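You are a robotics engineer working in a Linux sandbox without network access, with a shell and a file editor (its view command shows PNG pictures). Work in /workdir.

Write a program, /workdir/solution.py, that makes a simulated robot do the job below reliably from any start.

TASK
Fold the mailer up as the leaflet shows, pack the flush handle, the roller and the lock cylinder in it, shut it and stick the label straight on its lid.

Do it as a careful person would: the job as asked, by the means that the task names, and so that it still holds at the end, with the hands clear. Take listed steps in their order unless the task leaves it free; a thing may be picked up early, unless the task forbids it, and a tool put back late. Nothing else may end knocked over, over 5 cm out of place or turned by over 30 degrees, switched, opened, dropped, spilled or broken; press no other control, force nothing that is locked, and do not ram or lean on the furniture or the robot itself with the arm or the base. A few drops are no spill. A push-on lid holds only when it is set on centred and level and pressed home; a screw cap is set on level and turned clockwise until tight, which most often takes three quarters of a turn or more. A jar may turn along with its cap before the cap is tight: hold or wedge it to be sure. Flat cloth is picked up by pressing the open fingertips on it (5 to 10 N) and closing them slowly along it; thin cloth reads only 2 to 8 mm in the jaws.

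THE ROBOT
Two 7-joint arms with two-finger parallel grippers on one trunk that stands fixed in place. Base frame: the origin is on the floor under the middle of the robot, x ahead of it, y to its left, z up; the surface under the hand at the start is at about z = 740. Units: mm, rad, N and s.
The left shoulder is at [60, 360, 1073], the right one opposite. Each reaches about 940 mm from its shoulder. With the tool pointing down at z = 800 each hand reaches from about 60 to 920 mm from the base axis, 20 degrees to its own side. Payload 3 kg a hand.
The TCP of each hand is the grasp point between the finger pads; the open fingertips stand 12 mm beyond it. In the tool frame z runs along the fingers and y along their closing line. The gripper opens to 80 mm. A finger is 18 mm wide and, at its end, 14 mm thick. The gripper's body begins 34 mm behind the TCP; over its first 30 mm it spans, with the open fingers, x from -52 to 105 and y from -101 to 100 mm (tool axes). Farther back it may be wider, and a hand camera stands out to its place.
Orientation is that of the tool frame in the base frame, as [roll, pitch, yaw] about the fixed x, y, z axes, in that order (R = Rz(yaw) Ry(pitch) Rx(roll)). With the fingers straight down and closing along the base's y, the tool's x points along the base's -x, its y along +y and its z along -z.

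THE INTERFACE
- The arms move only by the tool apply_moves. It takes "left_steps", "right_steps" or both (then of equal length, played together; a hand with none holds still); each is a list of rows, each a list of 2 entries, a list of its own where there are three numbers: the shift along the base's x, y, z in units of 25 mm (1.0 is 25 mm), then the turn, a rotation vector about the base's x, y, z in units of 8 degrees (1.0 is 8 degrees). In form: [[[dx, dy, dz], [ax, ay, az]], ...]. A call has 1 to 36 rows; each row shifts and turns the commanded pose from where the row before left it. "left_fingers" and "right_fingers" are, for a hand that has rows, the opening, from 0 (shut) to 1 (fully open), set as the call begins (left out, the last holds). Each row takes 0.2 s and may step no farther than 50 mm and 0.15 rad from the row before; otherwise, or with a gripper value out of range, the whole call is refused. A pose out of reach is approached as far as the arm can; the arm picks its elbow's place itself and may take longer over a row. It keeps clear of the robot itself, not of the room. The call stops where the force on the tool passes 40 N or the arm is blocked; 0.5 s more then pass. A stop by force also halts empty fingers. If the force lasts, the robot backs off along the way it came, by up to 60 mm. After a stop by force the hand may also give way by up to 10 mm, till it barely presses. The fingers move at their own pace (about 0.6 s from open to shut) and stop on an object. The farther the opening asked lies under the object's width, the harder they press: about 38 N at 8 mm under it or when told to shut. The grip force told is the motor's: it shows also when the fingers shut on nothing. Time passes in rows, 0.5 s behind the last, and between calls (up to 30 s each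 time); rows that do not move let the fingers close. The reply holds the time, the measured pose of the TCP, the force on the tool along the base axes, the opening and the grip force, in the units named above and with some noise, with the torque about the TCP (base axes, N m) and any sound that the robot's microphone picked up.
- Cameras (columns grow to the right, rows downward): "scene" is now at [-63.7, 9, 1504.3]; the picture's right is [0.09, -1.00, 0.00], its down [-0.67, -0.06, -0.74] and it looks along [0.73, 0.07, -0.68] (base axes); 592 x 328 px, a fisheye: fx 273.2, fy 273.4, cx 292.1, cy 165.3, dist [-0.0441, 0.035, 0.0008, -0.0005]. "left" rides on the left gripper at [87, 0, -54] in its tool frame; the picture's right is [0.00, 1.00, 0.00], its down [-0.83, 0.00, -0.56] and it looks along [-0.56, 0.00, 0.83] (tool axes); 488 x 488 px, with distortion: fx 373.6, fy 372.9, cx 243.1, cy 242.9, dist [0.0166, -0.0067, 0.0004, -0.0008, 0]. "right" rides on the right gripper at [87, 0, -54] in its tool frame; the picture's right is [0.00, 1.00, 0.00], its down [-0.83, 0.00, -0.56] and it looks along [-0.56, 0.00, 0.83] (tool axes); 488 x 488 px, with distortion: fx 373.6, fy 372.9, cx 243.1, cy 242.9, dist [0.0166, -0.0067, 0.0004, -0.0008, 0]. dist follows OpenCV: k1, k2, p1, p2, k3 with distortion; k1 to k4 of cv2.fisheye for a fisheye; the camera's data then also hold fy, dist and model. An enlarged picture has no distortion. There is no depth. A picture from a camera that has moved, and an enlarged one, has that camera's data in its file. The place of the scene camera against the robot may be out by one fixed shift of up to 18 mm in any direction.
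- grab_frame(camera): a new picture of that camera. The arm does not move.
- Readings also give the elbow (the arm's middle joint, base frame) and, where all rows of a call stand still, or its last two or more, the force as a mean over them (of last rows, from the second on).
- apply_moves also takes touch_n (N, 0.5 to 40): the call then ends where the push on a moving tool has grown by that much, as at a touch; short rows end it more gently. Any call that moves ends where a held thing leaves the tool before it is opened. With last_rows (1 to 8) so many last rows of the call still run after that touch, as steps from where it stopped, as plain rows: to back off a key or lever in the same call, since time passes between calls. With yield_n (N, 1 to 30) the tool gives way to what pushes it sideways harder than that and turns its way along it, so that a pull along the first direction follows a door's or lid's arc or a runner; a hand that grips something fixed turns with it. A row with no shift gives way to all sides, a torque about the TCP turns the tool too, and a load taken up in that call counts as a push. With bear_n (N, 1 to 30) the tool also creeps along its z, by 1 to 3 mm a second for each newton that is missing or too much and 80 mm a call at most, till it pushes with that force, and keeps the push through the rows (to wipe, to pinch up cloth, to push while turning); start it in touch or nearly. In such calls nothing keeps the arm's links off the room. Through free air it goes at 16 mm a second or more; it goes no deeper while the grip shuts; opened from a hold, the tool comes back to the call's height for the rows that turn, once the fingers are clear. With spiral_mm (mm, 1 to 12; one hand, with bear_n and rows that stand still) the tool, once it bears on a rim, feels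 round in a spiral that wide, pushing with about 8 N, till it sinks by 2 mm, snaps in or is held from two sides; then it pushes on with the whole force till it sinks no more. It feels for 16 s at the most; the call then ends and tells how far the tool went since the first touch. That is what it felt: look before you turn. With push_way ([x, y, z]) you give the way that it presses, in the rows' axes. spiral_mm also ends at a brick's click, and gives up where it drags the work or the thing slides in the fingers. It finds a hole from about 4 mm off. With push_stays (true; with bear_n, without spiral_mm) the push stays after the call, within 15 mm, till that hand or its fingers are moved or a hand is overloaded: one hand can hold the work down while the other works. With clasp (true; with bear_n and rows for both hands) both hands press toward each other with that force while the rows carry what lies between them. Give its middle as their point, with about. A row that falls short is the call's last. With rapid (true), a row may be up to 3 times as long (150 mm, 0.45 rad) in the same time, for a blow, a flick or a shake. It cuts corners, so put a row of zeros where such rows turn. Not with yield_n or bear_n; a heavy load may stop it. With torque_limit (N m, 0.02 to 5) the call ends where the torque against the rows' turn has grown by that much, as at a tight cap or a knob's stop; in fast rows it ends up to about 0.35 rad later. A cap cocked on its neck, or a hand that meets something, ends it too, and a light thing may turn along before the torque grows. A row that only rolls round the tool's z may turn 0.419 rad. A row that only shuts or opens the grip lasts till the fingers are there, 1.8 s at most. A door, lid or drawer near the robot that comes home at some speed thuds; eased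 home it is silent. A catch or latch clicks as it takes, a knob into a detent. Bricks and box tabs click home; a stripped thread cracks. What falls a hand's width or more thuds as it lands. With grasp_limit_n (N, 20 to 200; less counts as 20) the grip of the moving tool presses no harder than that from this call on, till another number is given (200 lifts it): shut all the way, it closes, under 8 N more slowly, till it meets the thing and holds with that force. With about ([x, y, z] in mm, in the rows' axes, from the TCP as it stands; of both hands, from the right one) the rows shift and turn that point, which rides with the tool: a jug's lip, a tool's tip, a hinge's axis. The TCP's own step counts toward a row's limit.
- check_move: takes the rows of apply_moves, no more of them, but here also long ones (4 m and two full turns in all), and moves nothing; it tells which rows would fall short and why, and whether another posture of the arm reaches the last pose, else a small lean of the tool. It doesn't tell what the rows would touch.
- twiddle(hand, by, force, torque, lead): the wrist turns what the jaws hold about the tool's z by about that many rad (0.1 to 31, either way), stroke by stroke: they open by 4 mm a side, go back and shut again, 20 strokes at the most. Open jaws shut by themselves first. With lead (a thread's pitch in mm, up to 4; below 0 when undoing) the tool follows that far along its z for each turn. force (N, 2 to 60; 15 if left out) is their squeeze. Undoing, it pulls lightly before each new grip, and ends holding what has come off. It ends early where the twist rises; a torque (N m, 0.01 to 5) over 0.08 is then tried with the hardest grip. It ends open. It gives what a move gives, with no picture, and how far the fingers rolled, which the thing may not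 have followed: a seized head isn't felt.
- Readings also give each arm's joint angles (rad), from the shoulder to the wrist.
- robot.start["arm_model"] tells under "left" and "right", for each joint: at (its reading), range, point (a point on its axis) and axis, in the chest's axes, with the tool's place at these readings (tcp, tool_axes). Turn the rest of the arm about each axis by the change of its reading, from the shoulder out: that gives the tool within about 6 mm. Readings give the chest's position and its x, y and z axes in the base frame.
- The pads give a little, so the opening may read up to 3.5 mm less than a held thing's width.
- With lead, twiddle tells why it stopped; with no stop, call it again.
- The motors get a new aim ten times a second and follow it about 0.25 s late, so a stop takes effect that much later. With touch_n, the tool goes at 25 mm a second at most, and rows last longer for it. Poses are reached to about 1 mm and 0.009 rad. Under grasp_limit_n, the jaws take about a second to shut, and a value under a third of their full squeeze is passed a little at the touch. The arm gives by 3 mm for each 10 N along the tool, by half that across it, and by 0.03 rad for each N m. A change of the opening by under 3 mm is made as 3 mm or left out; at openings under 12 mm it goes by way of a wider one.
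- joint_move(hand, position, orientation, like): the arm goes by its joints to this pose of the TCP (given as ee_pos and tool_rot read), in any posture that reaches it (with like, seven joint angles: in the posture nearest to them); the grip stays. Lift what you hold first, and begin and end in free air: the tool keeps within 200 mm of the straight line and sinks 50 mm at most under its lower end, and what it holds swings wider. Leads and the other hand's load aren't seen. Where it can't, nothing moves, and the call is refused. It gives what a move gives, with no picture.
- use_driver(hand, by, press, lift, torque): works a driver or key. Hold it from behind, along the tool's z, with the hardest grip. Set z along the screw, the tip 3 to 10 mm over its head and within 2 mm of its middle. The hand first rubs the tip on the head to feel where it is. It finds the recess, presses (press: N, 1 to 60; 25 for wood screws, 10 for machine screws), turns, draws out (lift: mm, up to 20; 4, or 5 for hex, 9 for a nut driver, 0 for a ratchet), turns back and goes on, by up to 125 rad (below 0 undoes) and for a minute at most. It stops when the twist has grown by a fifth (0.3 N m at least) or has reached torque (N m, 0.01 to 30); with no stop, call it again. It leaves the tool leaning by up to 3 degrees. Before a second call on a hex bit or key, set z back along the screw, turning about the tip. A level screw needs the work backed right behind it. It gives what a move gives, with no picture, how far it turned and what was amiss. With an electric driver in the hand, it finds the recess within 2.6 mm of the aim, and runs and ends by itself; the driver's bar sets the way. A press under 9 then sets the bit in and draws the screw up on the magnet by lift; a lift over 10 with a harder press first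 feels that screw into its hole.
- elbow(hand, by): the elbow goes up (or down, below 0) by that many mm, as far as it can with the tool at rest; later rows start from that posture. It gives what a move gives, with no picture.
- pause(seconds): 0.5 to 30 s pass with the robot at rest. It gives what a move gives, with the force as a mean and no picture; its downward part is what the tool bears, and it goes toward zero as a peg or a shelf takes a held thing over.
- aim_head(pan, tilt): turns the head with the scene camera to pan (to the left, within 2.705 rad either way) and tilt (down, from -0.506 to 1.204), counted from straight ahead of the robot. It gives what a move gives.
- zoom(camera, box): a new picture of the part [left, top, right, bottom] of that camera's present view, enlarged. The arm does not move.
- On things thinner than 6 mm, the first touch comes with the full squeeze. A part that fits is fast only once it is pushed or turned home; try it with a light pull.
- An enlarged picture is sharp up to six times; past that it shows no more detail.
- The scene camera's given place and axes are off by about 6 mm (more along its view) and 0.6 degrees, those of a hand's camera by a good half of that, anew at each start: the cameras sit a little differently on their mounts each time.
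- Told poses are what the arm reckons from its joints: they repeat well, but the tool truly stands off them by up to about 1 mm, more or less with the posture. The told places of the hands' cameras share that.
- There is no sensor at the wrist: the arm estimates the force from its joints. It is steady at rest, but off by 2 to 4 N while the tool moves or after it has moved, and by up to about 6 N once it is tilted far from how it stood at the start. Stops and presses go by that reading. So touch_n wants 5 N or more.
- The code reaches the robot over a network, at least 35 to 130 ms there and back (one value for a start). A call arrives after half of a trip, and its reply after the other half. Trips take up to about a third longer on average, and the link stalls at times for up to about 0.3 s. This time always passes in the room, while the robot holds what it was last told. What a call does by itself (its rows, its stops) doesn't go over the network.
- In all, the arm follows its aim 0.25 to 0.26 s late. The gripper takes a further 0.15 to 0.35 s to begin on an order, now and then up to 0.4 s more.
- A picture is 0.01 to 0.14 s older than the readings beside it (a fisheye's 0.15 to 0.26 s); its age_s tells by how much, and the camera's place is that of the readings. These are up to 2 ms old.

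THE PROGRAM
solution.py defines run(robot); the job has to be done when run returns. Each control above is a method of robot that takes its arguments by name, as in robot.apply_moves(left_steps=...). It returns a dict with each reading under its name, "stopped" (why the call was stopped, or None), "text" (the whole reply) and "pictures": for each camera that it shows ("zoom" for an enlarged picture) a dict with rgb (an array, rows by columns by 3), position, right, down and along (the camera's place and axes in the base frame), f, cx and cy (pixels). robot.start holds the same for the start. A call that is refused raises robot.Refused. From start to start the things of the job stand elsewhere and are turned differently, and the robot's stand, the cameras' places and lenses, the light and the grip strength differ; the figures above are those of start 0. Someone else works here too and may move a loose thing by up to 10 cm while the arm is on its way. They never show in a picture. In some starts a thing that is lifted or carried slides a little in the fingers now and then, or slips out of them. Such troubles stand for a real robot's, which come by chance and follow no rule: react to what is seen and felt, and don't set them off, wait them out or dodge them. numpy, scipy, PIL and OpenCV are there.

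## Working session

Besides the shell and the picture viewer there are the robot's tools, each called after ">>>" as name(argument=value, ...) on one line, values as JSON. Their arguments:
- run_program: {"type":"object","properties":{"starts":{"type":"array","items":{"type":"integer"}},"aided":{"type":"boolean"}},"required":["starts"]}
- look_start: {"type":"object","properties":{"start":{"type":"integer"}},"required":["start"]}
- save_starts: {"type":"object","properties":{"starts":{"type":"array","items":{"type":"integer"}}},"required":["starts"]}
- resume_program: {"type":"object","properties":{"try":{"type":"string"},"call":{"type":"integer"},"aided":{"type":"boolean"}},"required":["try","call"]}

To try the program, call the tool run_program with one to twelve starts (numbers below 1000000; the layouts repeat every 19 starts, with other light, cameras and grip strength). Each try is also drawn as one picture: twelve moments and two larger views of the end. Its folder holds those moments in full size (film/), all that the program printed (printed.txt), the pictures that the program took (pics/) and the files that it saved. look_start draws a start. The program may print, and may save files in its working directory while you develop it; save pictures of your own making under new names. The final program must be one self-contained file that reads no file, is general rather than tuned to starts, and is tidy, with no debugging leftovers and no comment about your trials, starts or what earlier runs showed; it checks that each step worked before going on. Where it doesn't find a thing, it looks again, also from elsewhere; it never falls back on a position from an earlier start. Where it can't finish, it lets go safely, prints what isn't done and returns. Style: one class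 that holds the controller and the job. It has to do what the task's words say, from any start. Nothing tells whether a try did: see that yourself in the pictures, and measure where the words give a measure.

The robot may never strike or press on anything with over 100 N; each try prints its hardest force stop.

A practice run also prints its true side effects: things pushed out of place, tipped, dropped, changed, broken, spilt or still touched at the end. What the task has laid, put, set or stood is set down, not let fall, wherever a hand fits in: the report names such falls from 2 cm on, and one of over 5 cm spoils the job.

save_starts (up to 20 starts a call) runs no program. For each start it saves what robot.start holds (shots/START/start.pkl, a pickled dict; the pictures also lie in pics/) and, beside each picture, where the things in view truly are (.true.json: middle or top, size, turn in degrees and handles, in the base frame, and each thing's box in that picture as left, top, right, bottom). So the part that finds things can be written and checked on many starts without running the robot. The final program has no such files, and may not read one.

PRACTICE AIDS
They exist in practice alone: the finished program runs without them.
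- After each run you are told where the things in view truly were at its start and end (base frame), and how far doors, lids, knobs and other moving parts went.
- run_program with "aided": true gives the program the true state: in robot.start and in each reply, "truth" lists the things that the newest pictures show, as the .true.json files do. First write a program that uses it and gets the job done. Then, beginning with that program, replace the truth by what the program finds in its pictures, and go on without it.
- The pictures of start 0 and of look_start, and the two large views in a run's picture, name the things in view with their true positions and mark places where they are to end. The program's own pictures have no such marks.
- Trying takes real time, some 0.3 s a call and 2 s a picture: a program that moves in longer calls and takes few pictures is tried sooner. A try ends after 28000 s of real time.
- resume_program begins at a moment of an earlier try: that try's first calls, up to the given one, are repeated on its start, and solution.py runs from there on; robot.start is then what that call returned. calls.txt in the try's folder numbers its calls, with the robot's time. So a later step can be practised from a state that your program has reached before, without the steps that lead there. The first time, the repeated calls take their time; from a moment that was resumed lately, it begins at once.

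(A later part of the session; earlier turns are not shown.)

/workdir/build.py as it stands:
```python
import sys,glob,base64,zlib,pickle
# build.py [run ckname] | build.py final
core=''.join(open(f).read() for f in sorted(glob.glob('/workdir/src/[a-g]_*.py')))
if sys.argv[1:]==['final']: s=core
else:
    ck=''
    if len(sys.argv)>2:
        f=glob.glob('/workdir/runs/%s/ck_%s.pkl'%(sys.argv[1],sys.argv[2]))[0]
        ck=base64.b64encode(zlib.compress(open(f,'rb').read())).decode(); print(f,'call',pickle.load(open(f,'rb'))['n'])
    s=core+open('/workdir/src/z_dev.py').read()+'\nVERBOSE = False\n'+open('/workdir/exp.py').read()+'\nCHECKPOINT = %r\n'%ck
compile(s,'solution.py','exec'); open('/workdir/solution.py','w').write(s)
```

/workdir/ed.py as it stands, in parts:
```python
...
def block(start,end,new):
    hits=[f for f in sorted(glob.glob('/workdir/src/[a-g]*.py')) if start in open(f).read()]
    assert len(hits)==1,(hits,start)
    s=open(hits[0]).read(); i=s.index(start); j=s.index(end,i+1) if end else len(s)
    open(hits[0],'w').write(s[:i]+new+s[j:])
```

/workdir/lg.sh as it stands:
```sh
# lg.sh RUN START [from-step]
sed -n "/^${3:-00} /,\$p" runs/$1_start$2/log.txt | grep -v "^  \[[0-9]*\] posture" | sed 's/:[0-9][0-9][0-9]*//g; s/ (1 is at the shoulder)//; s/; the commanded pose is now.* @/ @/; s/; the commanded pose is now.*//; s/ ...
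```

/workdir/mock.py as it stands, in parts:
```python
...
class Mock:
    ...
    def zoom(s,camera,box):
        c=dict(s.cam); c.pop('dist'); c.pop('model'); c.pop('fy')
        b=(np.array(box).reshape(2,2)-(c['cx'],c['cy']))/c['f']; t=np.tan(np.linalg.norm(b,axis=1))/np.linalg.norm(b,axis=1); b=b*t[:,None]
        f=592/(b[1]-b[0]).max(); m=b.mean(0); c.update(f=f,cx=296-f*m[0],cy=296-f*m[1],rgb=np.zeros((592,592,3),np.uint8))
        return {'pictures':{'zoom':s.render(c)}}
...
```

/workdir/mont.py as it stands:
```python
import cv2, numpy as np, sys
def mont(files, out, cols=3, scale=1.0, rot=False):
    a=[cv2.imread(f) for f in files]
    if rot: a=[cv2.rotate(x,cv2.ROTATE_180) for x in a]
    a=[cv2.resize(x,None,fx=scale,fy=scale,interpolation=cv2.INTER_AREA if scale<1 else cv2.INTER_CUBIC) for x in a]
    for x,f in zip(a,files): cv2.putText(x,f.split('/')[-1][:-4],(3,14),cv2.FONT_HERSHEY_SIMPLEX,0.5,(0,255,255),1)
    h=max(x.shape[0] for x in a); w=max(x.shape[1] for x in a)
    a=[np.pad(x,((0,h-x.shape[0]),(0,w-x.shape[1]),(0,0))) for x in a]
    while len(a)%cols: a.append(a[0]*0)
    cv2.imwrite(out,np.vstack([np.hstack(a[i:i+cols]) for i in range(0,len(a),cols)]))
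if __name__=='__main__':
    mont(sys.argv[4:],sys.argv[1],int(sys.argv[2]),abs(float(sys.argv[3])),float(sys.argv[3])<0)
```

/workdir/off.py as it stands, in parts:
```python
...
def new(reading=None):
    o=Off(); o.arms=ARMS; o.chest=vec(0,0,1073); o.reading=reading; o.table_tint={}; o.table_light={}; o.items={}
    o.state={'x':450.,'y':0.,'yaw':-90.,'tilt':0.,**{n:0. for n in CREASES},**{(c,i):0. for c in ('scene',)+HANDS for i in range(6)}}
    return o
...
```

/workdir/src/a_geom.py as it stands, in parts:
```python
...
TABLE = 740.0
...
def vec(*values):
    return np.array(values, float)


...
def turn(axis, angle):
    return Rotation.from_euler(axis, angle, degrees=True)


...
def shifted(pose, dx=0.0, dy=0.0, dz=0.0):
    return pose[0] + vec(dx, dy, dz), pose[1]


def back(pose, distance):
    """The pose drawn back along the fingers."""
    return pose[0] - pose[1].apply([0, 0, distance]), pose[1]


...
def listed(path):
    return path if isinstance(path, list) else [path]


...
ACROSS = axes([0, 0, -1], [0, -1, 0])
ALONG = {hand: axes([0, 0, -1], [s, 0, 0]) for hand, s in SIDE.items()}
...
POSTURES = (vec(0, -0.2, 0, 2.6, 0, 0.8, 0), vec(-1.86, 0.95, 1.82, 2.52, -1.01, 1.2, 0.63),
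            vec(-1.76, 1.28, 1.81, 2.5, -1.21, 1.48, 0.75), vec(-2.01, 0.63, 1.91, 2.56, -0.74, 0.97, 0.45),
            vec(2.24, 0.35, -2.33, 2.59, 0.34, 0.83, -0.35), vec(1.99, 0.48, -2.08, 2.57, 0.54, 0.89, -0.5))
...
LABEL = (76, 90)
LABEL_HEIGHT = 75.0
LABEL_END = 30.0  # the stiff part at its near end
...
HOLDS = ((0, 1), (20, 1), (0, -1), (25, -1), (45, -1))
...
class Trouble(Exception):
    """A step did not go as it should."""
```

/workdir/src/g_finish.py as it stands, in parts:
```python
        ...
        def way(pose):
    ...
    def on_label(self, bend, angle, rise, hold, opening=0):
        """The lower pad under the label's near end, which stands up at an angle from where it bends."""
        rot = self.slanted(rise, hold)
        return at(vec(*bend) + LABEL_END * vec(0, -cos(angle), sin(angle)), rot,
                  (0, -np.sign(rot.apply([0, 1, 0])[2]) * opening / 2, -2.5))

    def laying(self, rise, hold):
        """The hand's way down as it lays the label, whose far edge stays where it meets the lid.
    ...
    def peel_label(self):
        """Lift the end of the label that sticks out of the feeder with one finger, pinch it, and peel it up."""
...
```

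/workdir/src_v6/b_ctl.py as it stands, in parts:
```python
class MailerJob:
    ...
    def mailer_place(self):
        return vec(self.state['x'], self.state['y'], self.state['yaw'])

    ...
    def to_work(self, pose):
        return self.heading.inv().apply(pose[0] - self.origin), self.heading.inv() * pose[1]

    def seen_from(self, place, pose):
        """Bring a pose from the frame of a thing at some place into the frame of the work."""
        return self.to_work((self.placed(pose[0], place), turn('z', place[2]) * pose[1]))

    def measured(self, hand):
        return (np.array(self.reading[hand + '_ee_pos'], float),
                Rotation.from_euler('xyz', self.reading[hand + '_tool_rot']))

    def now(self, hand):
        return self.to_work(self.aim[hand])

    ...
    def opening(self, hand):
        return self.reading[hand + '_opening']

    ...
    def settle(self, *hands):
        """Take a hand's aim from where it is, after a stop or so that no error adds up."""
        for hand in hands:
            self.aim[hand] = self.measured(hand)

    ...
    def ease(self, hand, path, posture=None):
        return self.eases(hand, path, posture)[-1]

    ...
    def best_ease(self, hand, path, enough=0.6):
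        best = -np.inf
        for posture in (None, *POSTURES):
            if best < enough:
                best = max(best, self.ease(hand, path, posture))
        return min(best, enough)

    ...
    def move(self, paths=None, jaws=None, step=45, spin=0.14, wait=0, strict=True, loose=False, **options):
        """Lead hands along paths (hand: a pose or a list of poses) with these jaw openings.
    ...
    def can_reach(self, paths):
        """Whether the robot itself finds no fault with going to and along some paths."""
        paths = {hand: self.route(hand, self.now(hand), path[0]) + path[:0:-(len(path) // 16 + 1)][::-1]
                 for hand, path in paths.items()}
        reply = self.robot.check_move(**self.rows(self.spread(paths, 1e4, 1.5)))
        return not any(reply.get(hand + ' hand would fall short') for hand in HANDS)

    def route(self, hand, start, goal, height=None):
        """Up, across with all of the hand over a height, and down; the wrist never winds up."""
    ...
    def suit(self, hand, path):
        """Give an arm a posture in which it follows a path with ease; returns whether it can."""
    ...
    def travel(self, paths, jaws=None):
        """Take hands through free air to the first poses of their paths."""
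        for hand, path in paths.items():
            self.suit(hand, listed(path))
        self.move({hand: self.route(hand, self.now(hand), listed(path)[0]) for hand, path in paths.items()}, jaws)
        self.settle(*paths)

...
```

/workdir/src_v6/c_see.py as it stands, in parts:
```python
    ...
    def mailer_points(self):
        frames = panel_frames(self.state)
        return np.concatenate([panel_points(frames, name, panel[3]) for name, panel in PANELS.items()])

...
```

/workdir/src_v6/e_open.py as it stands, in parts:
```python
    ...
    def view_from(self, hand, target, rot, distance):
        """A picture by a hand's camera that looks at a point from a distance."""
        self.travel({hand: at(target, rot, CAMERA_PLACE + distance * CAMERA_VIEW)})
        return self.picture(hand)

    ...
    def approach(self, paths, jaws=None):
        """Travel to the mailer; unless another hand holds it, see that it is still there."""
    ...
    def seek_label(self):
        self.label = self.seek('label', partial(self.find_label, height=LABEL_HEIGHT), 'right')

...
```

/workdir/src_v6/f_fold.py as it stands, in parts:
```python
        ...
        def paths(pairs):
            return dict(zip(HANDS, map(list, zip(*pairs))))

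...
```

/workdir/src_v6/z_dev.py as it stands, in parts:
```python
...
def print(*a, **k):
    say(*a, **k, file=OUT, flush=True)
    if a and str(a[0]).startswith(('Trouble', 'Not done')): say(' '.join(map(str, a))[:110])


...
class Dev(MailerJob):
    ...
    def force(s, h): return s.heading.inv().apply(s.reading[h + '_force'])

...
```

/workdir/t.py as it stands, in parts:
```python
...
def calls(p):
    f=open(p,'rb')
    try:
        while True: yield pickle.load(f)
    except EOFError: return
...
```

```bash
cd /workdir && cat off.py t.py; cat g3.py; ls -d runs/*/ck_21.pkl | awk -F/ '{print $2}' | while read d; do n=${d##*start}; echo -n "$d:$((n%19)) "; done; cat mock.py | head -120
```

```text
# offline harness
import json,pickle,glob,time,sys
exec(open('/workdir/src/a_geom.py').read())
np.set_printoptions(precision=2,suppress=True,linewidth=200)
exec(''.join(open(f).read() for f in sorted(glob.glob('/workdir/src/[b-g]_*.py'))))
ARMS=pickle.load(open('/workdir/shots/8/start.pkl','rb'))['arm_model']
class Off(MailerJob):
    def __init__(s): s.work_in(0,0,-90)
from dev import load
def measured(s,h): return np.array(s.reading[h+'_ee_pos']), Rotation.from_euler('xyz',s.reading[h+'_tool_rot'])
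Off.measured=measured
def new(reading=None):
    o=Off(); o.arms=ARMS; o.chest=vec(0,0,1073); o.reading=reading; o.table_tint={}; o.table_light={}; o.items={}
    o.state={'x':450.,'y':0.,'yaw':-90.,'tilt':0.,**{n:0. for n in CREASES},**{(c,i):0. for c in ('scene',)+HANDS for i in range(6)}}
    return o
def shot(k):
    st=pickle.load(open(f'/workdir/shots/{k}/start.pkl','rb')); o=new(st)
    T={}
    for c in ('left','right','scene'): T.update({t['name']:t for t in json.load(open(f'/workdir/shots/{k}/pics/000_{c}.true.json'))['things']})
    return o,T
def overlay(o,v):
    im=v['rgb'][:,:,::-1].copy(); cam=o.corrected(v); F=panel_frames(o.state)
    im[v['hidden']]=(im[v['hidden']]*0.6).astype(np.uint8)
    for n in PANELS:
        p,d=project(cam,panel_points(F,n,PANELS[n][3]))
        if d.min()>10: cv2.polylines(im,[np.round(p*16).astype(np.int32)],True,(255,80,0),1,cv2.LINE_AA,4)
    return im
from off import *
def calls(p):
    f=open(p,'rb')
    try:
        while True: yield pickle.load(f)
    except EOFError: return
if __name__=='__main__':
  for k in (0,1,4,5):
    st=pickle.load(open(f'shots/{k}/start.pkl','rb')); o=new(st); o.arms=st['arm_model']; o.chest=vec(*st['chest position'])
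    prev=st
    print('start',k)
    for n,name,a,r,w in calls(f'runs/089_start{k}/calls.pkl'):
        if name=='apply_moves':
            for h in HANDS:
                steps=a[h+'_steps']
                if np.abs(np.array(steps)).sum()<0.1: continue
                o.reading=prev; p,R=o.measured(h); poses=[]
                for d,t in steps: p=p+25*np.array(d); R=Rotation.from_rotvec(8*np.array(t),degrees=True)*R; poses.append((p,R))
                q,e=o.follow(h,vec(*prev[h+'_joint angles']),poses); qt=vec(*r[h+'_joint angles'])
                if np.abs(q-qt).max()>0.12: print(n,h[0],np.round(prev[h+'_joint angles'],1),'->',qt.round(1),'pred',q.round(1),'e %.2f'%e,'dt %.1f/%.1f'%(r['time']-prev['time'],len(steps)*.2+.6))
        prev=r
def seen(run):
    files=[f for f in sorted(glob.glob(f'runs/{run}/pics/*.png')) if '/000_' not in f]
    S=list(calls(f'runs/{run}/seen.pkl'))
    for s,f in zip(S[::-1],files[::-1]): s['file']=f
    return S
def restore(s,run=None,ck=None):
    o=new(s['reading'])
    if ck: o.__dict__.update(pickle.load(open(f'runs/{run}/ck_{ck}.pkl','rb')))
    o.state={'tilt':0.,**s['state']}; o.items=dict(s['items']); o.locked=s['locked']; o.label=s['label']; o.table_tint=s['tint']; o.table_light=s['light']
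    v=dict(s['view']); v['rgb']=cv2.imread(s['file'])[:,:,::-1].copy(); o.work_on_mailer()
    return o,o.prepare(v,v['camera'])
# label regression on saved pictures
from t import *
import time
for run in sys.argv[1:]:
  run=run.replace('runs/','')
  for s in seen(run):
    w=s['where']
    if not ('seek_label' in w or 'label_on_lid' in w or w.startswith('picture') and 'peel_label' in w.split('<')[1] or 'put_label_on' in w.split('<')[2:3]): continue
    if s['view']['n']>35 and '2489' in run: break
    o,v=restore(s); T=s['truth'].get('label'); lid='label_on_lid' in w
    t0=time.time()
    if lid:
        m=np.zeros(MAP.shape[:2],np.uint8); o.paint(m,o.placed(corners((-80,-40,0),(80,40,0)),o.mailer_place())); r=o.find_label(v,60.5,m)
        if T and T['centre'][2]>805: T=None
    else: r=o.find_label(v,75.)
    e=None if r is None else 'FALSE' if T is None else np.r_[r[:2]-T['centre'][:2],wrap(r[2]-T['yaw'])].round(1)
    bad=(r is None and T) or (r is not None and (T is None or np.abs(e).max()>3.5))
    print('BAD' if bad else 'ok ',run,s['view']['n'],v['camera'],'lid' if lid else '',e,getattr(o,'dbg',''),'%.1fs'%(time.time()-t0))
091_start26:7 091_start31:12 093_start25:6 093_start30:11 093_start35:16 093_start36:17 093_start37:18 093_start38:0 093_start42:4 093_start47:9 093_start50:12 098_start1229:13 098_start1478:15 098_start1547:8 098_start1819:14 098_start191:1 098_start1974:17 098_start2112:3 098_start2289:9 098_start401:2 098_start632:5 098_start900:7 102_start1974:17 103_start2490:1 103_start2494:5 103_start2495:6 103_start2497:8 103_start2499:10 103_start2501:12 103_start2502:13 103_start2504:15 103_start2506:17 103_start2507:18 # kinematic mock: python3 mock.py LAYOUT  (log in /tmp/mock/N/log.txt)
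import os,pickle,json,sys
K=int(sys.argv[1]); os.makedirs('/tmp/mock/%d'%K,exist_ok=True); os.chdir('/tmp/mock/%d'%K)
exec(compile(open('/workdir/solution.py').read(),'solution.py','exec'))
cv2.setNumThreads(1)
def frames():
    f=sys._getframe()
    while f: yield f; f=f.f_back
def job(): return next(v for f in frames() for v in f.f_locals.values() if isinstance(v,MailerJob))
class Mock:
    class Refused(Exception): pass
    def __init__(s):
        s.start=pickle.load(open('/workdir/shots/%d/start.pkl'%K,'rb')); s.r={k:v for k,v in s.start.items() if k not in('pictures','truth')}; s.r.update(stopped=None,text='')
        T={}
        for c in ('left','right','scene'): T.update({t['name']:t for t in json.load(open(f'/workdir/shots/{K}/pics/000_{c}.true.json'))['things']})
        P=lambda n: vec(*T[n]['centre'][:2],T[n]['yaw'])
        s.things={n:P(n) if n in T else vec(500,200,0) for n in ITEMS}; s.label=P('label') if 'label' in T else vec(609,-498,-80); s.m=P('mailer'); s.stuck=False
        s.edge=EDGES[K]; s.seam=SEAMS[K]; s.cam=dict(s.start['pictures']['scene'])
    def pose(s,h): return np.array(s.r[h+'_ee_pos']),Rotation.from_euler('xyz',s.r[h+'_tool_rot'])
    def apply_moves(s,**k):
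        j=job(); names=[f.f_code.co_name for f in frames()]; s.r['text']='heard: click' if 'bear_n' in k else ''
        for h in HANDS:
            p,R=s.pose(h); poses=[]
            assert len(k.get(h+'_steps',[]))<=36
            for d,a in k.get(h+'_steps',[]):
                assert np.linalg.norm(d)<=2.001 and np.linalg.norm(a)*8<=8.6,(d,a)
                if np.any(d) or np.any(a): p=p+25*np.array(d); R=Rotation.from_rotvec(8*np.array(a),degrees=True)*R; poses.append((p,R))
            if poses:
                q,e=j.follow(h,vec(*s.r[h+'_joint angles']),poses); s.r[h+'_joint angles']=q
                if e<0.5: print('   EASE %s %.2f'%(h,e),q,where())
            s.r[h+'_ee_pos']=p; s.r[h+'_tool_rot']=R.as_euler('xyz')
            if h+'_fingers' in k:
                assert 0<=k[h+'_fingers']<=1
                s.r[h+'_opening']=max(80*k[h+'_fingers'],GRIPS[next(f for f in frames() if f.f_code.co_name=='pick').f_locals['name']][0] if 'pick' in names else 2.5)
        s.r['time']+=0.2*len(k.get('left_steps') or k.get('right_steps'))+0.6
        if 'lay_label' in names: s.stuck=True
        for f in frames():
            if f.f_code.co_name=='set_aside' and 'set_down' in names: s.things[f.f_locals['name']]=f.f_locals['place']
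            if f.f_code.co_name=='pack' and 'set_down' in names and 'set_aside' not in names:
                n=f.f_locals['name']; s.things[n]=vec(*j.placed(vec(*BERTHS[n][0])+(20*(n=='flush handle'),0,0),j.mailer_place())[:2],j.state['yaw']+90*(n=='roller'))
        return dict(s.r)
    def aim_head(s,pan,tilt):
        R=Rotation.from_euler('yz',[tilt,pan]); s.cam.update(along=R.apply([1,0,0]),right=R.apply([0,-1,0]),down=R.apply([0,0,-1])); return dict(s.r)
    def joint_move(s,hand,position,orientation,like):
        s.r.update({hand+'_ee_pos':position,hand+'_tool_rot':orientation,hand+'_joint angles':like}); s.r['time']+=3; return dict(s.r)
    def check_move(s,**k): return {'text':''}
    def render(s,c):
        j=job(); c={**c,'axes':np.stack([c['right'],c['down'],c['along']],1)}; im=np.full(c['rgb'].shape,60,np.uint8)
        def poly(P,col):
            p,d=project(c,P)
            if d.min()>5: cv2.fillConvexPoly(im,cv2.convexHull(np.round(np.clip(p,-1e4,1e4)*16).astype(np.int32)),col,cv2.LINE_AA,4)
        for x in range(s.edge,s.edge+720,40):
            for y in range(s.seam-1200,s.seam+280,40): poly(corners((x,y,740),(x+41,y+41,740)),(160,147,125) if y<s.seam and (x<s.edge+480 or y>90) else (100,170,130))
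        st=dict(j.state) if j.backdrop else {**j.state,**dict(zip(('x','y','yaw'),s.m))}
        F=panel_frames(st)
        for n in PANELS: poly(np.concatenate([panel_points(F,n,PANELS[n][3],f) for f in (1,-1)]),(176,143,106))
        if c.get('camera')=='scene' or 'dist' not in c:
            rows=j.flutes_in_sight(vec(*c['position']),F); a,b=(project(c,rim_points(F,0,RIM_OUTS[:,::-1]*(1,-1)*k))[0][rows] for k in (-2.5,2.5))
            for u,v in zip(a,b): cv2.line(im,tuple(np.round(u*16).astype(int).tolist()),tuple(np.round(v*16).astype(int).tolist()),(88,71,53),2,cv2.LINE_AA,4)
        if st['lid']<60:
          for n,col in zip(ITEMS,((30,30,30),(225,110,45),(200,160,50))):
            x,y,z=ITEMS[n]; poly(j.placed(corners((-x/2,-y/2,0),(x/2,y/2,z)),s.things[n]),col)
        L,z=(vec(st['x'],st['y']-12,st['yaw']),61) if s.stuck else (s.label,75)
        poly(j.placed(corners((-60,-21,0),(60,97,74)),s.label),(50,52,58)); poly(j.placed(corners((-38,-45,z),(38,45,z)),L),(235,230,230)); poly(j.placed(corners((-38,31,z),(38,45,z)),L),(60,60,150))
        c['rgb']=im; return c
    def grab_frame(s,camera):
        c=dict(s.start['pictures'][camera]) if camera!='scene' else dict(s.cam)
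        if camera!='scene':
            p,R=s.pose(camera); c.update(position=p+R.apply([87,0,-54]),right=R.apply([0,1,0]),down=R.apply([-.829,0,-.559]),along=R.apply([-.559,0,.829]))
        return {'pictures':{camera:s.render(c)}}
    def zoom(s,camera,box):
        c=dict(s.cam); c.pop('dist'); c.pop('model'); c.pop('fy')
        b=(np.array(box).reshape(2,2)-(c['cx'],c['cy']))/c['f']; t=np.tan(np.linalg.norm(b,axis=1))/np.linalg.norm(b,axis=1); b=b*t[:,None]
        f=592/(b[1]-b[0]).max(); m=b.mean(0); c.update(f=f,cx=296-f*m[0],cy=296-f*m[1],rgb=np.zeros((592,592,3),np.uint8))
        return {'pictures':{'zoom':s.render(c)}}
EDGES,SEAMS=json.load(open('/workdir/edges.json'))
run(Mock())
```

```bash
cd /workdir && cat > h1.py <<'EOF'
from t import *
import re
runs="093_start38 098_start191 098_start401 098_start2112 093_start42 098_start632 093_start25 098_start900 098_start1547 098_start2289 103_start2499 093_start30 103_start2501 103_start2502 098_start1819 103_start2504 093_start35 098_start1974 103_start2507 103_start2506 103_start2490".split()
def load(run,ck='21'):
    d=pickle.load(open(f'runs/{run}/ck_{ck}.pkl','rb')); r=None
    for n,name,a,rep,w in calls(f'runs/{run}/calls.pkl'):
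        if n<=d['n']: r=rep
    o=new(r); o.__dict__.update(d); o.hold=None; return o
if __name__=='__main__':
  for run in runs[int(sys.argv[1])::2]:
    o=load(run)
    def on_end(rise, hold, share, opening, dy=0, dz=0):
        bend = (0, LABEL_END - LABEL[1] / 2 + dy, LABEL_HEIGHT + dz)
        return o.seen_from(o.label, o.on_label(bend, share * rise, rise, hold, opening))
    def path(rise, hold):
        under = on_end(rise, hold, 0, 56, -4, -10)
        return [back(under, 45), under, *(on_end(rise, hold, 1, 0, *shift) for shift in ((0, 0), (1, 12), (6, 30), (18, 55), (32, 90)))]
    res=[]; t0=time.time()
    for rise in (48,58,68):
      for hold in HOLDS:
        for k,p in enumerate(POSTURES):
          best=(-99,0)
          e0=o.ease('right',path(rise,hold),p)
          if e0>0.2:
            for lr in (52,64):
              P=path(rise,hold); L=o.laying(lr,hold); o.hold=hold; W=P+o.route('right',P[-1],L[0])+L[1:]; o.hold=None
              best=max(best,(o.ease('right',W,p),lr))
          res.append((best[0],e0,rise,hold,k,best[1]))
    res.sort(key=lambda r:-min(r[0],.8)+r[2]/100)
    print(run,int(run.split('start')[1])%19,'m',o.mailer_place().round(),'l',o.label.round(),'%.0fs'%(time.time()-t0))
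    print('    ',' | '.join('%.2f(%.2f) r%d %s p%d l%d'%r for r in res[:4]), 'n>.5:',sum(r[0]>.5 for r in res))
EOF
(python3 h1.py 0 > o1.txt 2>&1 & python3 h1.py 1 > o2.txt 2>&1; wait); cat o1.txt o2.txt
```

```text
093_start38 0 m [420. -35. -93.] l [ 361. -404.  264.] 3s
     0.58(0.58) r68 (45, -1) p5 l64 | 0.50(0.54) r68 (45, -1) p4 l52 | 0.41(0.41) r68 (45, -1) p0 l64 | 0.21(0.21) r58 (45, -1) p5 l64 n>.5: 2
098_start401 2 m [ 474.  -25. -100.] l [ 640. -453.  271.] 7s
     1.00(1.00) r48 (0, 1) p1 l64 | 1.00(1.00) r48 (0, 1) p2 l64 | 0.91(0.91) r48 (20, 1) p1 l64 | 0.71(1.00) r48 (45, -1) p4 l52 n>.5: 22
093_start42 4 m [466. -24. -96.] l [ 499. -427.  300.] 8s
     0.84(1.00) r48 (45, -1) p4 l52 | 0.71(1.00) r48 (45, -1) p0 l64 | 0.88(1.00) r58 (20, 1) p3 l64 | 0.85(1.00) r58 (45, -1) p4 l52 n>.5: 24
093_start25 6 m [404. -36. -94.] l [ 478. -469.  242.] 7s
     0.86(0.94) r48 (45, -1) p5 l52 | 0.87(1.00) r58 (45, -1) p5 l64 | 0.84(0.99) r68 (45, -1) p5 l52 | 0.57(0.57) r48 (20, 1) p1 l64 n>.5: 11
098_start1547 8 m [447. -34. -96.] l [ 606. -496.  279.] 8s
     1.00(1.00) r48 (0, 1) p1 l64 | 0.86(1.00) r48 (45, -1) p4 l52 | 0.79(0.87) r48 (20, 1) p3 l64 | 0.72(1.00) r48 (45, -1) p0 l64 n>.5: 27
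103_start2499 10 m [464. -28. -97.] l [ 656. -439.  264.] 7s
     1.00(1.00) r48 (0, 1) p1 l64 | 1.00(1.00) r48 (0, 1) p2 l64 | 0.89(0.89) r48 (20, 1) p1 l64 | 0.78(0.99) r48 (45, -1) p4 l52 n>.5: 22
103_start2501 12 m [426.  -1. -96.] l [ 429. -383.  269.] 4s
     0.75(1.00) r48 (45, -1) p5 l64 | 0.66(0.84) r48 (45, -1) p0 l64 | 0.72(1.00) r58 (45, -1) p5 l52 | 0.66(0.96) r58 (45, -1) p0 l64 n>.5: 10
098_start1819 14 m [409. -29. -97.] l [ 406. -478.  290.] 6s
     0.68(1.00) r48 (25, -1) p5 l52 | 0.67(1.00) r48 (45, -1) p0 l64 | 0.75(0.86) r58 (45, -1) p4 l64 | 0.61(1.00) r48 (45, -1) p5 l64 n>.5: 15
093_start35 16 m [380. -29. -93.] l [ 405. -498.  287.] 6s
     0.80(1.00) r48 (25, -1) p5 l52 | 0.71(1.00) r48 (45, -1) p5 l64 | 0.70(1.00) r48 (45, -1) p0 l64 | 0.75(1.00) r58 (25, -1) p5 l52 n>.5: 15
103_start2507 18 m [462. -28. -93.] l [ 619. -433.  305.] 7s
     1.00(1.00) r48 (0, 1) p1 l64 | 0.85(1.00) r48 (45, -1) p4 l52 | 0.77(1.00) r48 (45, -1) p0 l64 | 0.75(0.75) r48 (0, 1) p3 l64 n>.5: 22
103_start2490 1 m [398.  23. -99.] l [ 478. -368.  277.] 4s
     0.65(0.89) r48 (25, -1) p5 l52 | 0.63(1.00) r48 (45, -1) p5 l64 | 0.76(1.00) r68 (45, -1) p4 l64 | 0.65(1.00) r58 (45, -1) p4 l64 n>.5: 10
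098_start191 1 m [412.  23. -94.] l [ 480. -368.  278.] 6s
     0.66(1.00) r48 (45, -1) p5 l52 | 0.63(1.00) r48 (45, -1) p0 l64 | 0.63(0.89) r48 (25, -1) p5 l52 | 0.63(1.00) r58 (45, -1) p0 l64 n>.5: 12
098_start2112 3 m [469. -25. -98.] l [ 354. -404.  274.] 3s
     0.68(0.68) r58 (45, -1) p5 l52 | 0.69(0.82) r68 (45, -1) p0 l64 | 0.48(0.48) r48 (45, -1) p5 l64 | 0.64(1.00) r68 (45, -1) p5 l52 n>.5: 4
098_start632 5 m [438.   1. -92.] l [ 475. -418.  300.] 8s
     0.84(1.00) r48 (45, -1) p4 l52 | 0.72(1.00) r48 (45, -1) p0 l52 | 0.82(1.00) r58 (45, -1) p4 l52 | 0.72(1.00) r58 (45, -1) p0 l64 n>.5: 14
098_start900 7 m [454.  60. -98.] l [ 599. -317.  263.] 7s
     1.00(1.00) r48 (0, 1) p1 l64 | 1.00(1.00) r48 (0, 1) p2 l64 | 0.94(1.00) r48 (20, 1) p1 l64 | 0.93(0.93) r48 (20, 1) p2 l64 n>.5: 19
098_start2289 9 m [416. -49. -99.] l [ 399. -529.  243.] 4s
     0.79(1.00) r48 (45, -1) p5 l64 | 0.88(1.00) r58 (45, -1) p5 l64 | 0.80(1.00) r68 (45, -1) p5 l64 | 0.58(0.58) r48 (45, -1) p0 l64 n>.5: 6
093_start30 11 m [416. -28. -94.] l [ 413. -525.  289.] 7s
     0.71(1.00) r48 (45, -1) p0 l64 | 0.66(1.00) r48 (25, -1) p5 l52 | 0.64(1.00) r48 (45, -1) p5 l52 | 0.71(1.00) r58 (45, -1) p0 l64 n>.5: 15
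103_start2502 13 m [441. -18. -92.] l [ 407. -413.  267.] 4s
     0.85(1.00) r48 (45, -1) p5 l52 | 0.75(0.84) r48 (45, -1) p0 l64 | 0.78(1.00) r58 (45, -1) p5 l52 | 0.75(0.95) r58 (45, -1) p0 l64 n>.5: 8
103_start2504 15 m [463. -27. -93.] l [ 575. -396.  250.] 6s
     1.00(1.00) r48 (0, 1) p1 l64 | 1.00(1.00) r48 (0, 1) p2 l64 | 1.00(1.00) r48 (20, 1) p1 l64 | 1.00(1.00) r48 (20, 1) p2 l64 n>.5: 23
098_start1974 17 m [406. -29. -96.] l [ 480. -426.  287.] 7s
     0.70(1.00) r48 (25, -1) p5 l52 | 0.70(1.00) r48 (45, -1) p4 l64 | 0.67(1.00) r48 (45, -1) p0 l64 | 0.76(1.00) r58 (45, -1) p4 l64 n>.5: 15
103_start2506 17 m [405. -34. -98.] l [ 479. -427.  287.] 8s
     0.73(1.00) r48 (45, -1) p4 l64 | 0.70(1.00) r48 (25, -1) p5 l52 | 0.78(1.00) r58 (45, -1) p4 l64 | 0.65(1.00) r48 (45, -1) p0 l64 n>.5: 15
```

```bash
cd /workdir && cat ed.py && cat > p6.py <<'EOF'
from ed import *
block("""        self.seek_label()
        later =""", """        self.travel({'right': path(rise, hold)}, {'right': 56})
""", """        def whole(rise, hold, slope):
            peeling, laying = path(rise, hold), self.laying(slope, hold)
            return peeling + self.route('right', peeling[-1], laying[0], LABEL_CARRIED) + laying[1:6]

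        self.seek_label()
        ways = sorted(itertools.product((48, 58, 68), HOLDS, (52, 64)),
                      key=lambda way: way[0] / 100 - self.best_ease('right', whole(*way), 0.8))
        for rise, hold, slope in ways[:6]:
            if self.suit('right', whole(rise, hold, slope)):
                break
        else:
            raise Trouble('the label is out of reach')
        self.move({'right': self.route('right', self.now('right'), path(rise, hold)[0])}, {'right': 56})
        self.settle('right')
""")
EOF
grep -n "def block" -A12 ed.py; sh lg.sh 103 2502 21 | cut -c1-250
```

```text
import glob
def rep(old,new,count=1):
    hits=[f for f in sorted(glob.glob('/workdir/src/*.py')) if old in open(f).read()]
    assert len(hits)==1 and open(hits[0]).read().count(old)==count,(hits,old[:60])
    s=open(hits[0]).read(); open(hits[0],'w').write(s.replace(old,new))
def block(start,end,new):
    hits=[f for f in sorted(glob.glob('/workdir/src/[a-g]*.py')) if start in open(f).read()]
    assert len(hits)==1,(hits,start)
    s=open(hits[0]).read(); i=s.index(start); j=s.index(end,i+1) if end else len(s)
    open(hits[0],'w').write(s[:i]+new+s[j:])
6:def block(start,end,new):
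7-    hits=[f for f in sorted(glob.glob('/workdir/src/[a-g]*.py')) if start in open(f).read()]
8-    assert len(hits)==1,(hits,start)
9-    s=open(hits[0]).read(); i=s.index(start); j=s.index(end,i+1) if end else len(s)
10-    open(hits[0],'w').write(s[:i]+new+s[j:])
21 sticking the label on @483 t=1020 cpu=30
  [484] label 60.5 None (array([398.6, -21.7,  75. ]), -93.0, 0, 'rel -1') 
  [485] label 75.0 None ([405.0, -416.0, 815.0], -93.0, 0, 'rel -1') 
  [488] label 75.0 [ 405.4 -416.5  266.5] ([405.0, -416.0, 815.0], -93.0, 0, 'rel -1') mine -1.5
  [494] label 75.0 [ 403.4 -419.1  266.9] ([405.0, -416.0, 815.0], -93.0, 0, 'rel -1') mine -1.1
  hold (45, -1)
  [509] STOP stopped in row 10 (right hand): the force on the tool changed by as much as was asked; the @ lay_label < lay_label < put_label_on
        r p[ 17. -22.  88.] e[  0.4   0.3 -11. ] F[ 2. -3.  2.] o0.4 q[ 1.8  0.6 -1.1  2.6  2.4  0.9  0.3]
  [514] label 60.5 [466.7 -32.1 268.1] (array([14.6, 26.6, 61. ]), -92.0, 2, 'rel 0') mine 0.2
  [515] look 0.66 moved[1.  0.4 0.1] err[0.5 1.  0.3]  
22 pressing the label down @515 t=1081 cpu=33
  [516] label 60.5 [466.5 -32.2 268.1] (array([16.3, 25. , 61. ]), -92.0, 2, 'rel 0') mine -0.2
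  [521] STOP stopped in row 5 (right hand): the force on the tool changed by as much as was asked; the  @ press_label
        r p[15. 61. 75.] e[ 0.8  0.7 -4.6] F[ 0. -0. -0.] o24.5 q[ 0.9  0.5 -0.2  2.2  0.2  0.5  0.5]
  [524] STOP stopped in row 5 (right hand): the force on the tool changed by as much as was asked; the  @ press_label
        r p[14. 42. 75.] e[-0.8 -0.2 -3.9] F[-0. -2.  2.] o24.5 q[ 0.9  0.4 -0.2  2.3  0.2  0.5  0.6]
  [527] STOP stopped in row 5 (right hand): the force on the tool changed by as much as was asked; the  @ press_label
        r p[15. 24. 74.] e[ 0.5 -0.2 -4.2] F[ 0. -1.  2.] o24.5 q[ 0.9  0.4 -0.2  2.3  0.2  0.4  0.6]
  [530] STOP stopped in row 5 (right hand): the force on the tool changed by as much as was asked; the  @ press_label
        r p[14.  6. 74.] e[-0.1 -0.4 -4.4] F[-1. -0.  1.] o24.5 q[ 0.9  0.4 -0.2  2.4  0.2  0.4  0.6]
  [533] STOP stopped in row 5 (right hand): the force on the tool changed by as much as was asked; the  @ press_label
        r p[ 14. -12.  73.] e[-0.4 -0.1 -4.7] F[-0.  0.  1.] o24.5 q[ 1.   0.4 -0.2  2.4  0.2  0.4  0.6]
  [536] look 0.72 moved[-0.5 -1.  -0.3] err[0.7 2.7 0.3]  
end @536 t=1106
```

```bash
cd /workdir && cat >> p6.py <<'EOF'
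rep("""            height = max(self.mailer_points()[:, 2].max() - TABLE, LABEL_HEIGHT) + 25
            height += 80 * (self.hold is not None)
""", """            height = max(self.mailer_points()[:, 2].max() - TABLE + 25, LABEL_CARRIED if self.hold else LABEL_HEIGHT + 25)
""")
rep("""LABEL_END = 30.0""", """LABEL_CARRIED = 180.0  # the least height of the hand from which it hangs
LABEL_END = 30.0""")
rep('''        """Give an arm a posture in which it follows a path with ease; returns whether it can."""
        if self.ease(hand, path) > 0.95 and self.can_reach({hand: path}):''',
'''        """Give an arm a posture in which it follows a path with ease; returns whether it can.

        With the label in hand, the arm keeps its posture if it may.
        """
        if self.ease(hand, path) > (0.2 if self.hold else 0.95) and self.can_reach({hand: path}):''')
rep("""        way = max((self.laying(rise, self.hold) for rise in (52, 58, 64)),
                  key=lambda way: self.best_ease('right', way, 0.5))
        self.approach({'right': way}, {'right': 0})
""", """        way = max((self.laying(slope, self.hold) for slope in (52, 58, 64)),
                  key=lambda way: min(self.ease('right', way), 0.7))
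        self.approach({'right': way}, {'right': 0})
""")
rep("""        self.move({'right': self.route('right', self.now('right'), path(rise, hold)[0])}, {'right': 56})
        self.settle('right')
""", """        self.go({'right': path(rise, hold)[0]}, {'right': 56})
""")
rep('''    def travel(self, paths, jaws=None):
        """Take hands through free air to the first poses of their paths."""
        for hand, path in paths.items():
            self.suit(hand, listed(path))
        self.move({hand: self.route(hand, self.now(hand), listed(path)[0]) for hand, path in paths.items()}, jaws)
        self.settle(*paths)
''', '''    def go(self, goals, jaws=None):
        self.move({hand: self.route(hand, self.now(hand), goal) for hand, goal in goals.items()}, jaws)
        self.settle(*goals)

    def travel(self, paths, jaws=None):
        """Take hands through free air to the first poses of their paths, in postures that suit the rest."""
        for hand, path in paths.items():
            self.suit(hand, listed(path))
        self.go({hand: listed(path)[0] for hand, path in paths.items()}, jaws)
''')
rep("laying[0], LABEL_CARRIED) + laying[1:6]", "laying[0], LABEL_CARRIED) + laying[1:]")
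EOF
python3 p6.py && cat > exp.py <<'EOF'
def script(j):
    j.peel_label()
    print('hold', j.hold)
    way = max((j.laying(slope, j.hold) for slope in (52, 58, 64)), key=lambda way: min(j.ease('right', way), 0.7))
    j.travel({'right': way})
    j.view_from('left', (15, 0, 75), turn('y', -55) * ALONG['left'], 340)
    def snap(tag):
        r = j.robot.zoom(camera='left', box=[164, 164, 324, 324]); t = j.robot.fresh.get('label')
        print(tag, j.robot.n, t and (j.to_work((vec(*t['centre']), ACROSS))[0], t['tilt']), j.to_work(j.measured('right'))[0], j.force('right'), j.opening('right'))
    j.move({'right': way[1]}, step=10, wait=5); snap(1)
    j.move({'right': way[2]}, step=4, loose=True); snap(2)
    j.move({'right': way[3]}, step=4, loose=True); snap(3)
    j.move({'right': way[4:6]}, step=4, loose=True); snap(5)
    j.move({'right': way[6]}, step=1.5, touch_n=8, strict=False, loose=True); snap(6)
    down = j.now('right')
    j.move(jaws={'right': 22}, wait=5, loose=True); snap('open')
    j.move({'right': [shifted(down, dy=-4, dz=4), shifted(down, dy=-12, dz=4)]}, step=4, loose=True); snap('back')
    j.move({'right': shifted(down, dy=-24, dz=4)}, step=4, loose=True); snap('back')
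    j.move({'right': shifted(down, dy=-36, dz=4)}, step=4, loose=True); snap('back')
    j.move({'right': shifted(down, dy=-36, dz=55)}); snap('up')
EOF
python3 build.py 098_start1974 21
```

```text
/workdir/runs/098_start1974/ck_21.pkl call 506
```

>>> resume_program(try="098_start1974", call=506, aided=true)

```text
start 1974: the program ran to its end; ended at 1129 s after 39 calls; force stops 0; side effects: none; picture: runs/108_start1974/film.png
truly, at the start (base frame, mm): mailer middle [392.0, -113.0, 741.0], turned -82.0 degrees; flush handle middle [463.0, 198.0, 748.0], turned 80.0 degrees; mailer inside top [396.0, -113.0, 743.0], turned -82.0 degrees; roller middle [356.0, 238.0, 748.0], turned 171.0 degrees; lock cylinder middle [331.0, 166.0, 747.0], turned -86.0 degrees; label middle [480.0, -429.0, 815.0], turned -72.0 degrees; mailer right lid wing middle [578.0, -207.0, 741.0], turned to 0.0 degrees (shut 90.0, open 0.0); mailer right back ear middle [494.0, -230.0, 741.0], turned to 0.0 degrees (shut 90.0, open 0.0); label feeder middle [517.0, -417.0, 777.0], turned -72.0 degrees; mailer right wall top middle [416.0, -283.0, 741.0], turned to 0.0 degrees (shut 90.0, open 0.0); mailer right outer wall middle [411.0, -250.0, 741.0], turned to 0.0 degrees (shut 90.0, open 0.0); mailer right inner wall middle [420.0, -314.0, 741.0], turned to 0.0 degrees (shut 90.0, open 0.0); mailer lid middle [560.0, -89.0, 741.0], turned to -0.0 degrees (shut 90.0, open 0.0); mailer back wall middle [477.0, -101.0, 741.0], turned to -0.0 degrees (shut 90.0, open 0.0); mailer left lid wing middle [544.0, 28.0, 741.0], turned to 0.0 degrees (shut 90.0, open 0.0); mailer tuck flap middle [640.0, -78.0, 741.0], turned to -0.0 degrees (shut 90.0, open 0.0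)
truly, at the end (base frame, mm): mailer middle [406.0, -27.0, 741.0], turned -96.0 degrees; label middle [403.0, -44.0, 802.0], turned -97.0 degrees; mailer lid middle [406.0, -27.0, 798.0], turned to 91.3 degrees (shut 90.0, open 0.0); mailer front wall middle [349.0, -21.0, 771.0], turned to 89.5 degrees (shut 90.0, open 0.0); mailer tuck flap middle [352.0, -21.0, 770.0], turned to 88.2 degrees (shut 90.0, open 0.0); mailer right wall top middle [394.0, -131.0, 801.0], turned to 85.5 degrees (shut 90.0, open 0.0); mailer left wall top middle [417.0, 78.0, 801.0], turned to 87.3 degrees (shut 90.0, open 0.0); mailer right inner wall middle [395.0, -128.0, 772.0], turned to 93.8 degrees (shut 90.0, open 0.0); mailer left outer wall middle [417.0, 81.0, 771.0], turned to 89.5 degrees (shut 90.0, open 0.0); mailer right outer wall middle [394.0, -135.0, 771.0], turned to 89.5 degrees (shut 90.0, open 0.0); mailer left inner wall middle [417.0, 74.0, 772.0], turned to 92.0 degrees (shut 90.0, open 0.0); mailer left lid wing middle [417.0, 69.0, 777.0], turned to 90.0 degrees (shut 90.0, open 0.0); mailer left front ear middle [385.0, 81.0, 770.0], turned to 89.5 degrees (shut 90.0, open 0.0); mailer back wall middle [461.0, -33.0, 771.0], turned to 90.9 degrees (shut 90.0, open 0.0); folded blue work t-shirt middle [458.0, 530.0, 769.0], turned -89.0 degrees; folded blue work t-shirt middle [453.0, 532.0, 749.0], turned -91.0 degrees
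truly, parts that move: mailer right lid wing turns from 90 (shut) to 0 (open) degrees: 0 at the start, 0 to 90.1 on the way, 90.1 at the end; mailer right back ear turns from 90 (shut) to 0 (open) degrees: 0 at the start, 0 to 0 on the way, 0 at the end; mailer right wall top turns from 90 (shut) to 0 (open) degrees: 0 at the start, 0 to 85.5 on the way, 85.5 at the end; mailer right outer wall turns from 90 (shut) to 0 (open) degrees: 0 at the start, 0 to 89.5 on the way, 89.5 at the end; mailer right inner wall turns from 90 (shut) to 0 (open) degrees: 0 at the start, 0 to 93.8 on the way, 93.8 at the end; mailer lid turns from 90 (shut) to 0 (open) degrees: -0 at the start, -0 to 91.5 on the way, 91.3 at the end; mailer back wall turns from 90 (shut) to 0 (open) degrees: -0 at the start, -0 to 91 on the way, 90.9 at the end; mailer left lid wing turns from 90 (shut) to 0 (open) degrees: 0 at the start, 0 to 90 on the way, 90 at the end
```

```bash
cd /workdir && cut -c1-200 runs/108_start1974/log.txt; ls runs/108_start1974/pics/*zoom.png | tail -11; python3 mont.py v.png 4 0.7 $(ls runs/108_start1974/pics/*zoom.png | tail -11)
```

```text
  [507] label 75.0 [ 479.6 -426.3  287.8] ([480.0, -429.0, 815.0], -72.0, 0, 'rel -72') mine 24.0
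  [508] posture right 4 off 0.09
  [513] label 75.0 [ 481.9 -430.   287.4] ([480.0, -429.0, 815.0], -72.0, 0, 'rel -72') mine 23.6
hold (45, -1)
  [521] suit right 0.68 True [399. -45. 922.] suit:2097 < travel:568
1 527 (array([ 15.3,  14.6, 109. ]), 63) [ 16.2  -4.9 146.2] [ 1.2 -1.4 -1.4] 0.5
2 529 (array([14.8, 18.6, 99. ]), 54) [ 15.7  -5.3 133.8] [-0.2 -1.5 -2.7] 0.5
3 531 (array([15.4, 13.6, 92. ]), 42) [ 15.5 -17.  120.4] [ 0.5 -0.5 -3.2] 0.5
5 533 (array([14.9,  8.6, 81. ]), 22) [ 15.6 -24.8  98.6] [ 1.9 -1.3 -2.2] 0.5
  [534] STOP stopped in row 12 (right hand): the force on the tool changed by as much as was asked; the @ 
        l p[-231.   -0.  122.] e[ 0.  -0.2 -0.1] F[ 1. -2. -0.] o23.9 q[ 0.4  0.2 -0.3  2.6  1.3  1.1 -2.7] | r p[ 15. -25.  85.] e[ -0.8  -0.8 -13.7] F[ 1. -1. -1.] o0.5 q[ 2.1  0.7 -1.2  2.7  2.5  0
6 535 (array([14.8,  9.6, 73. ]), 2) [ 15.4 -25.4  85. ] [ 1.  -1.4 -0.6] 0.5
open 537 (array([14.5,  3.5, 72. ]), 3) [ 15.4 -25.4  85. ] [ 0.9 -1.5 -1.5] 22.4
back 539 (array([14.8,  0.5, 68. ]), 3) [ 16.2 -37.3  88.9] [ 0.1  0.3 -2.6] 22.4
back 541 (array([15. , -1.5, 62. ]), 3) [ 15.4 -49.   88.8] [ 1.  -0.3 -3. ] 22.4
back 543 (array([15. , -1.5, 62. ]), 3) [ 15.6 -61.1  88.9] [-0.1 -0.  -3.7] 22.4
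up 545 (array([15. , -1.5, 62. ]), 3) [ 16.2 -61.2 139.6] [ 1.4 -1.2 -4.1] 22.4
end @545 t=1129
runs/108_start1974/pics/564_zoom.png
runs/108_start1974/pics/584_zoom.png
runs/108_start1974/pics/586_zoom.png
runs/108_start1974/pics/588_zoom.png
runs/108_start1974/pics/590_zoom.png
runs/108_start1974/pics/593_zoom.png
runs/108_start1974/pics/595_zoom.png
runs/108_start1974/pics/597_zoom.png
runs/108_start1974/pics/599_zoom.png
runs/108_start1974/pics/601_zoom.png
runs/108_start1974/pics/603_zoom.png
```

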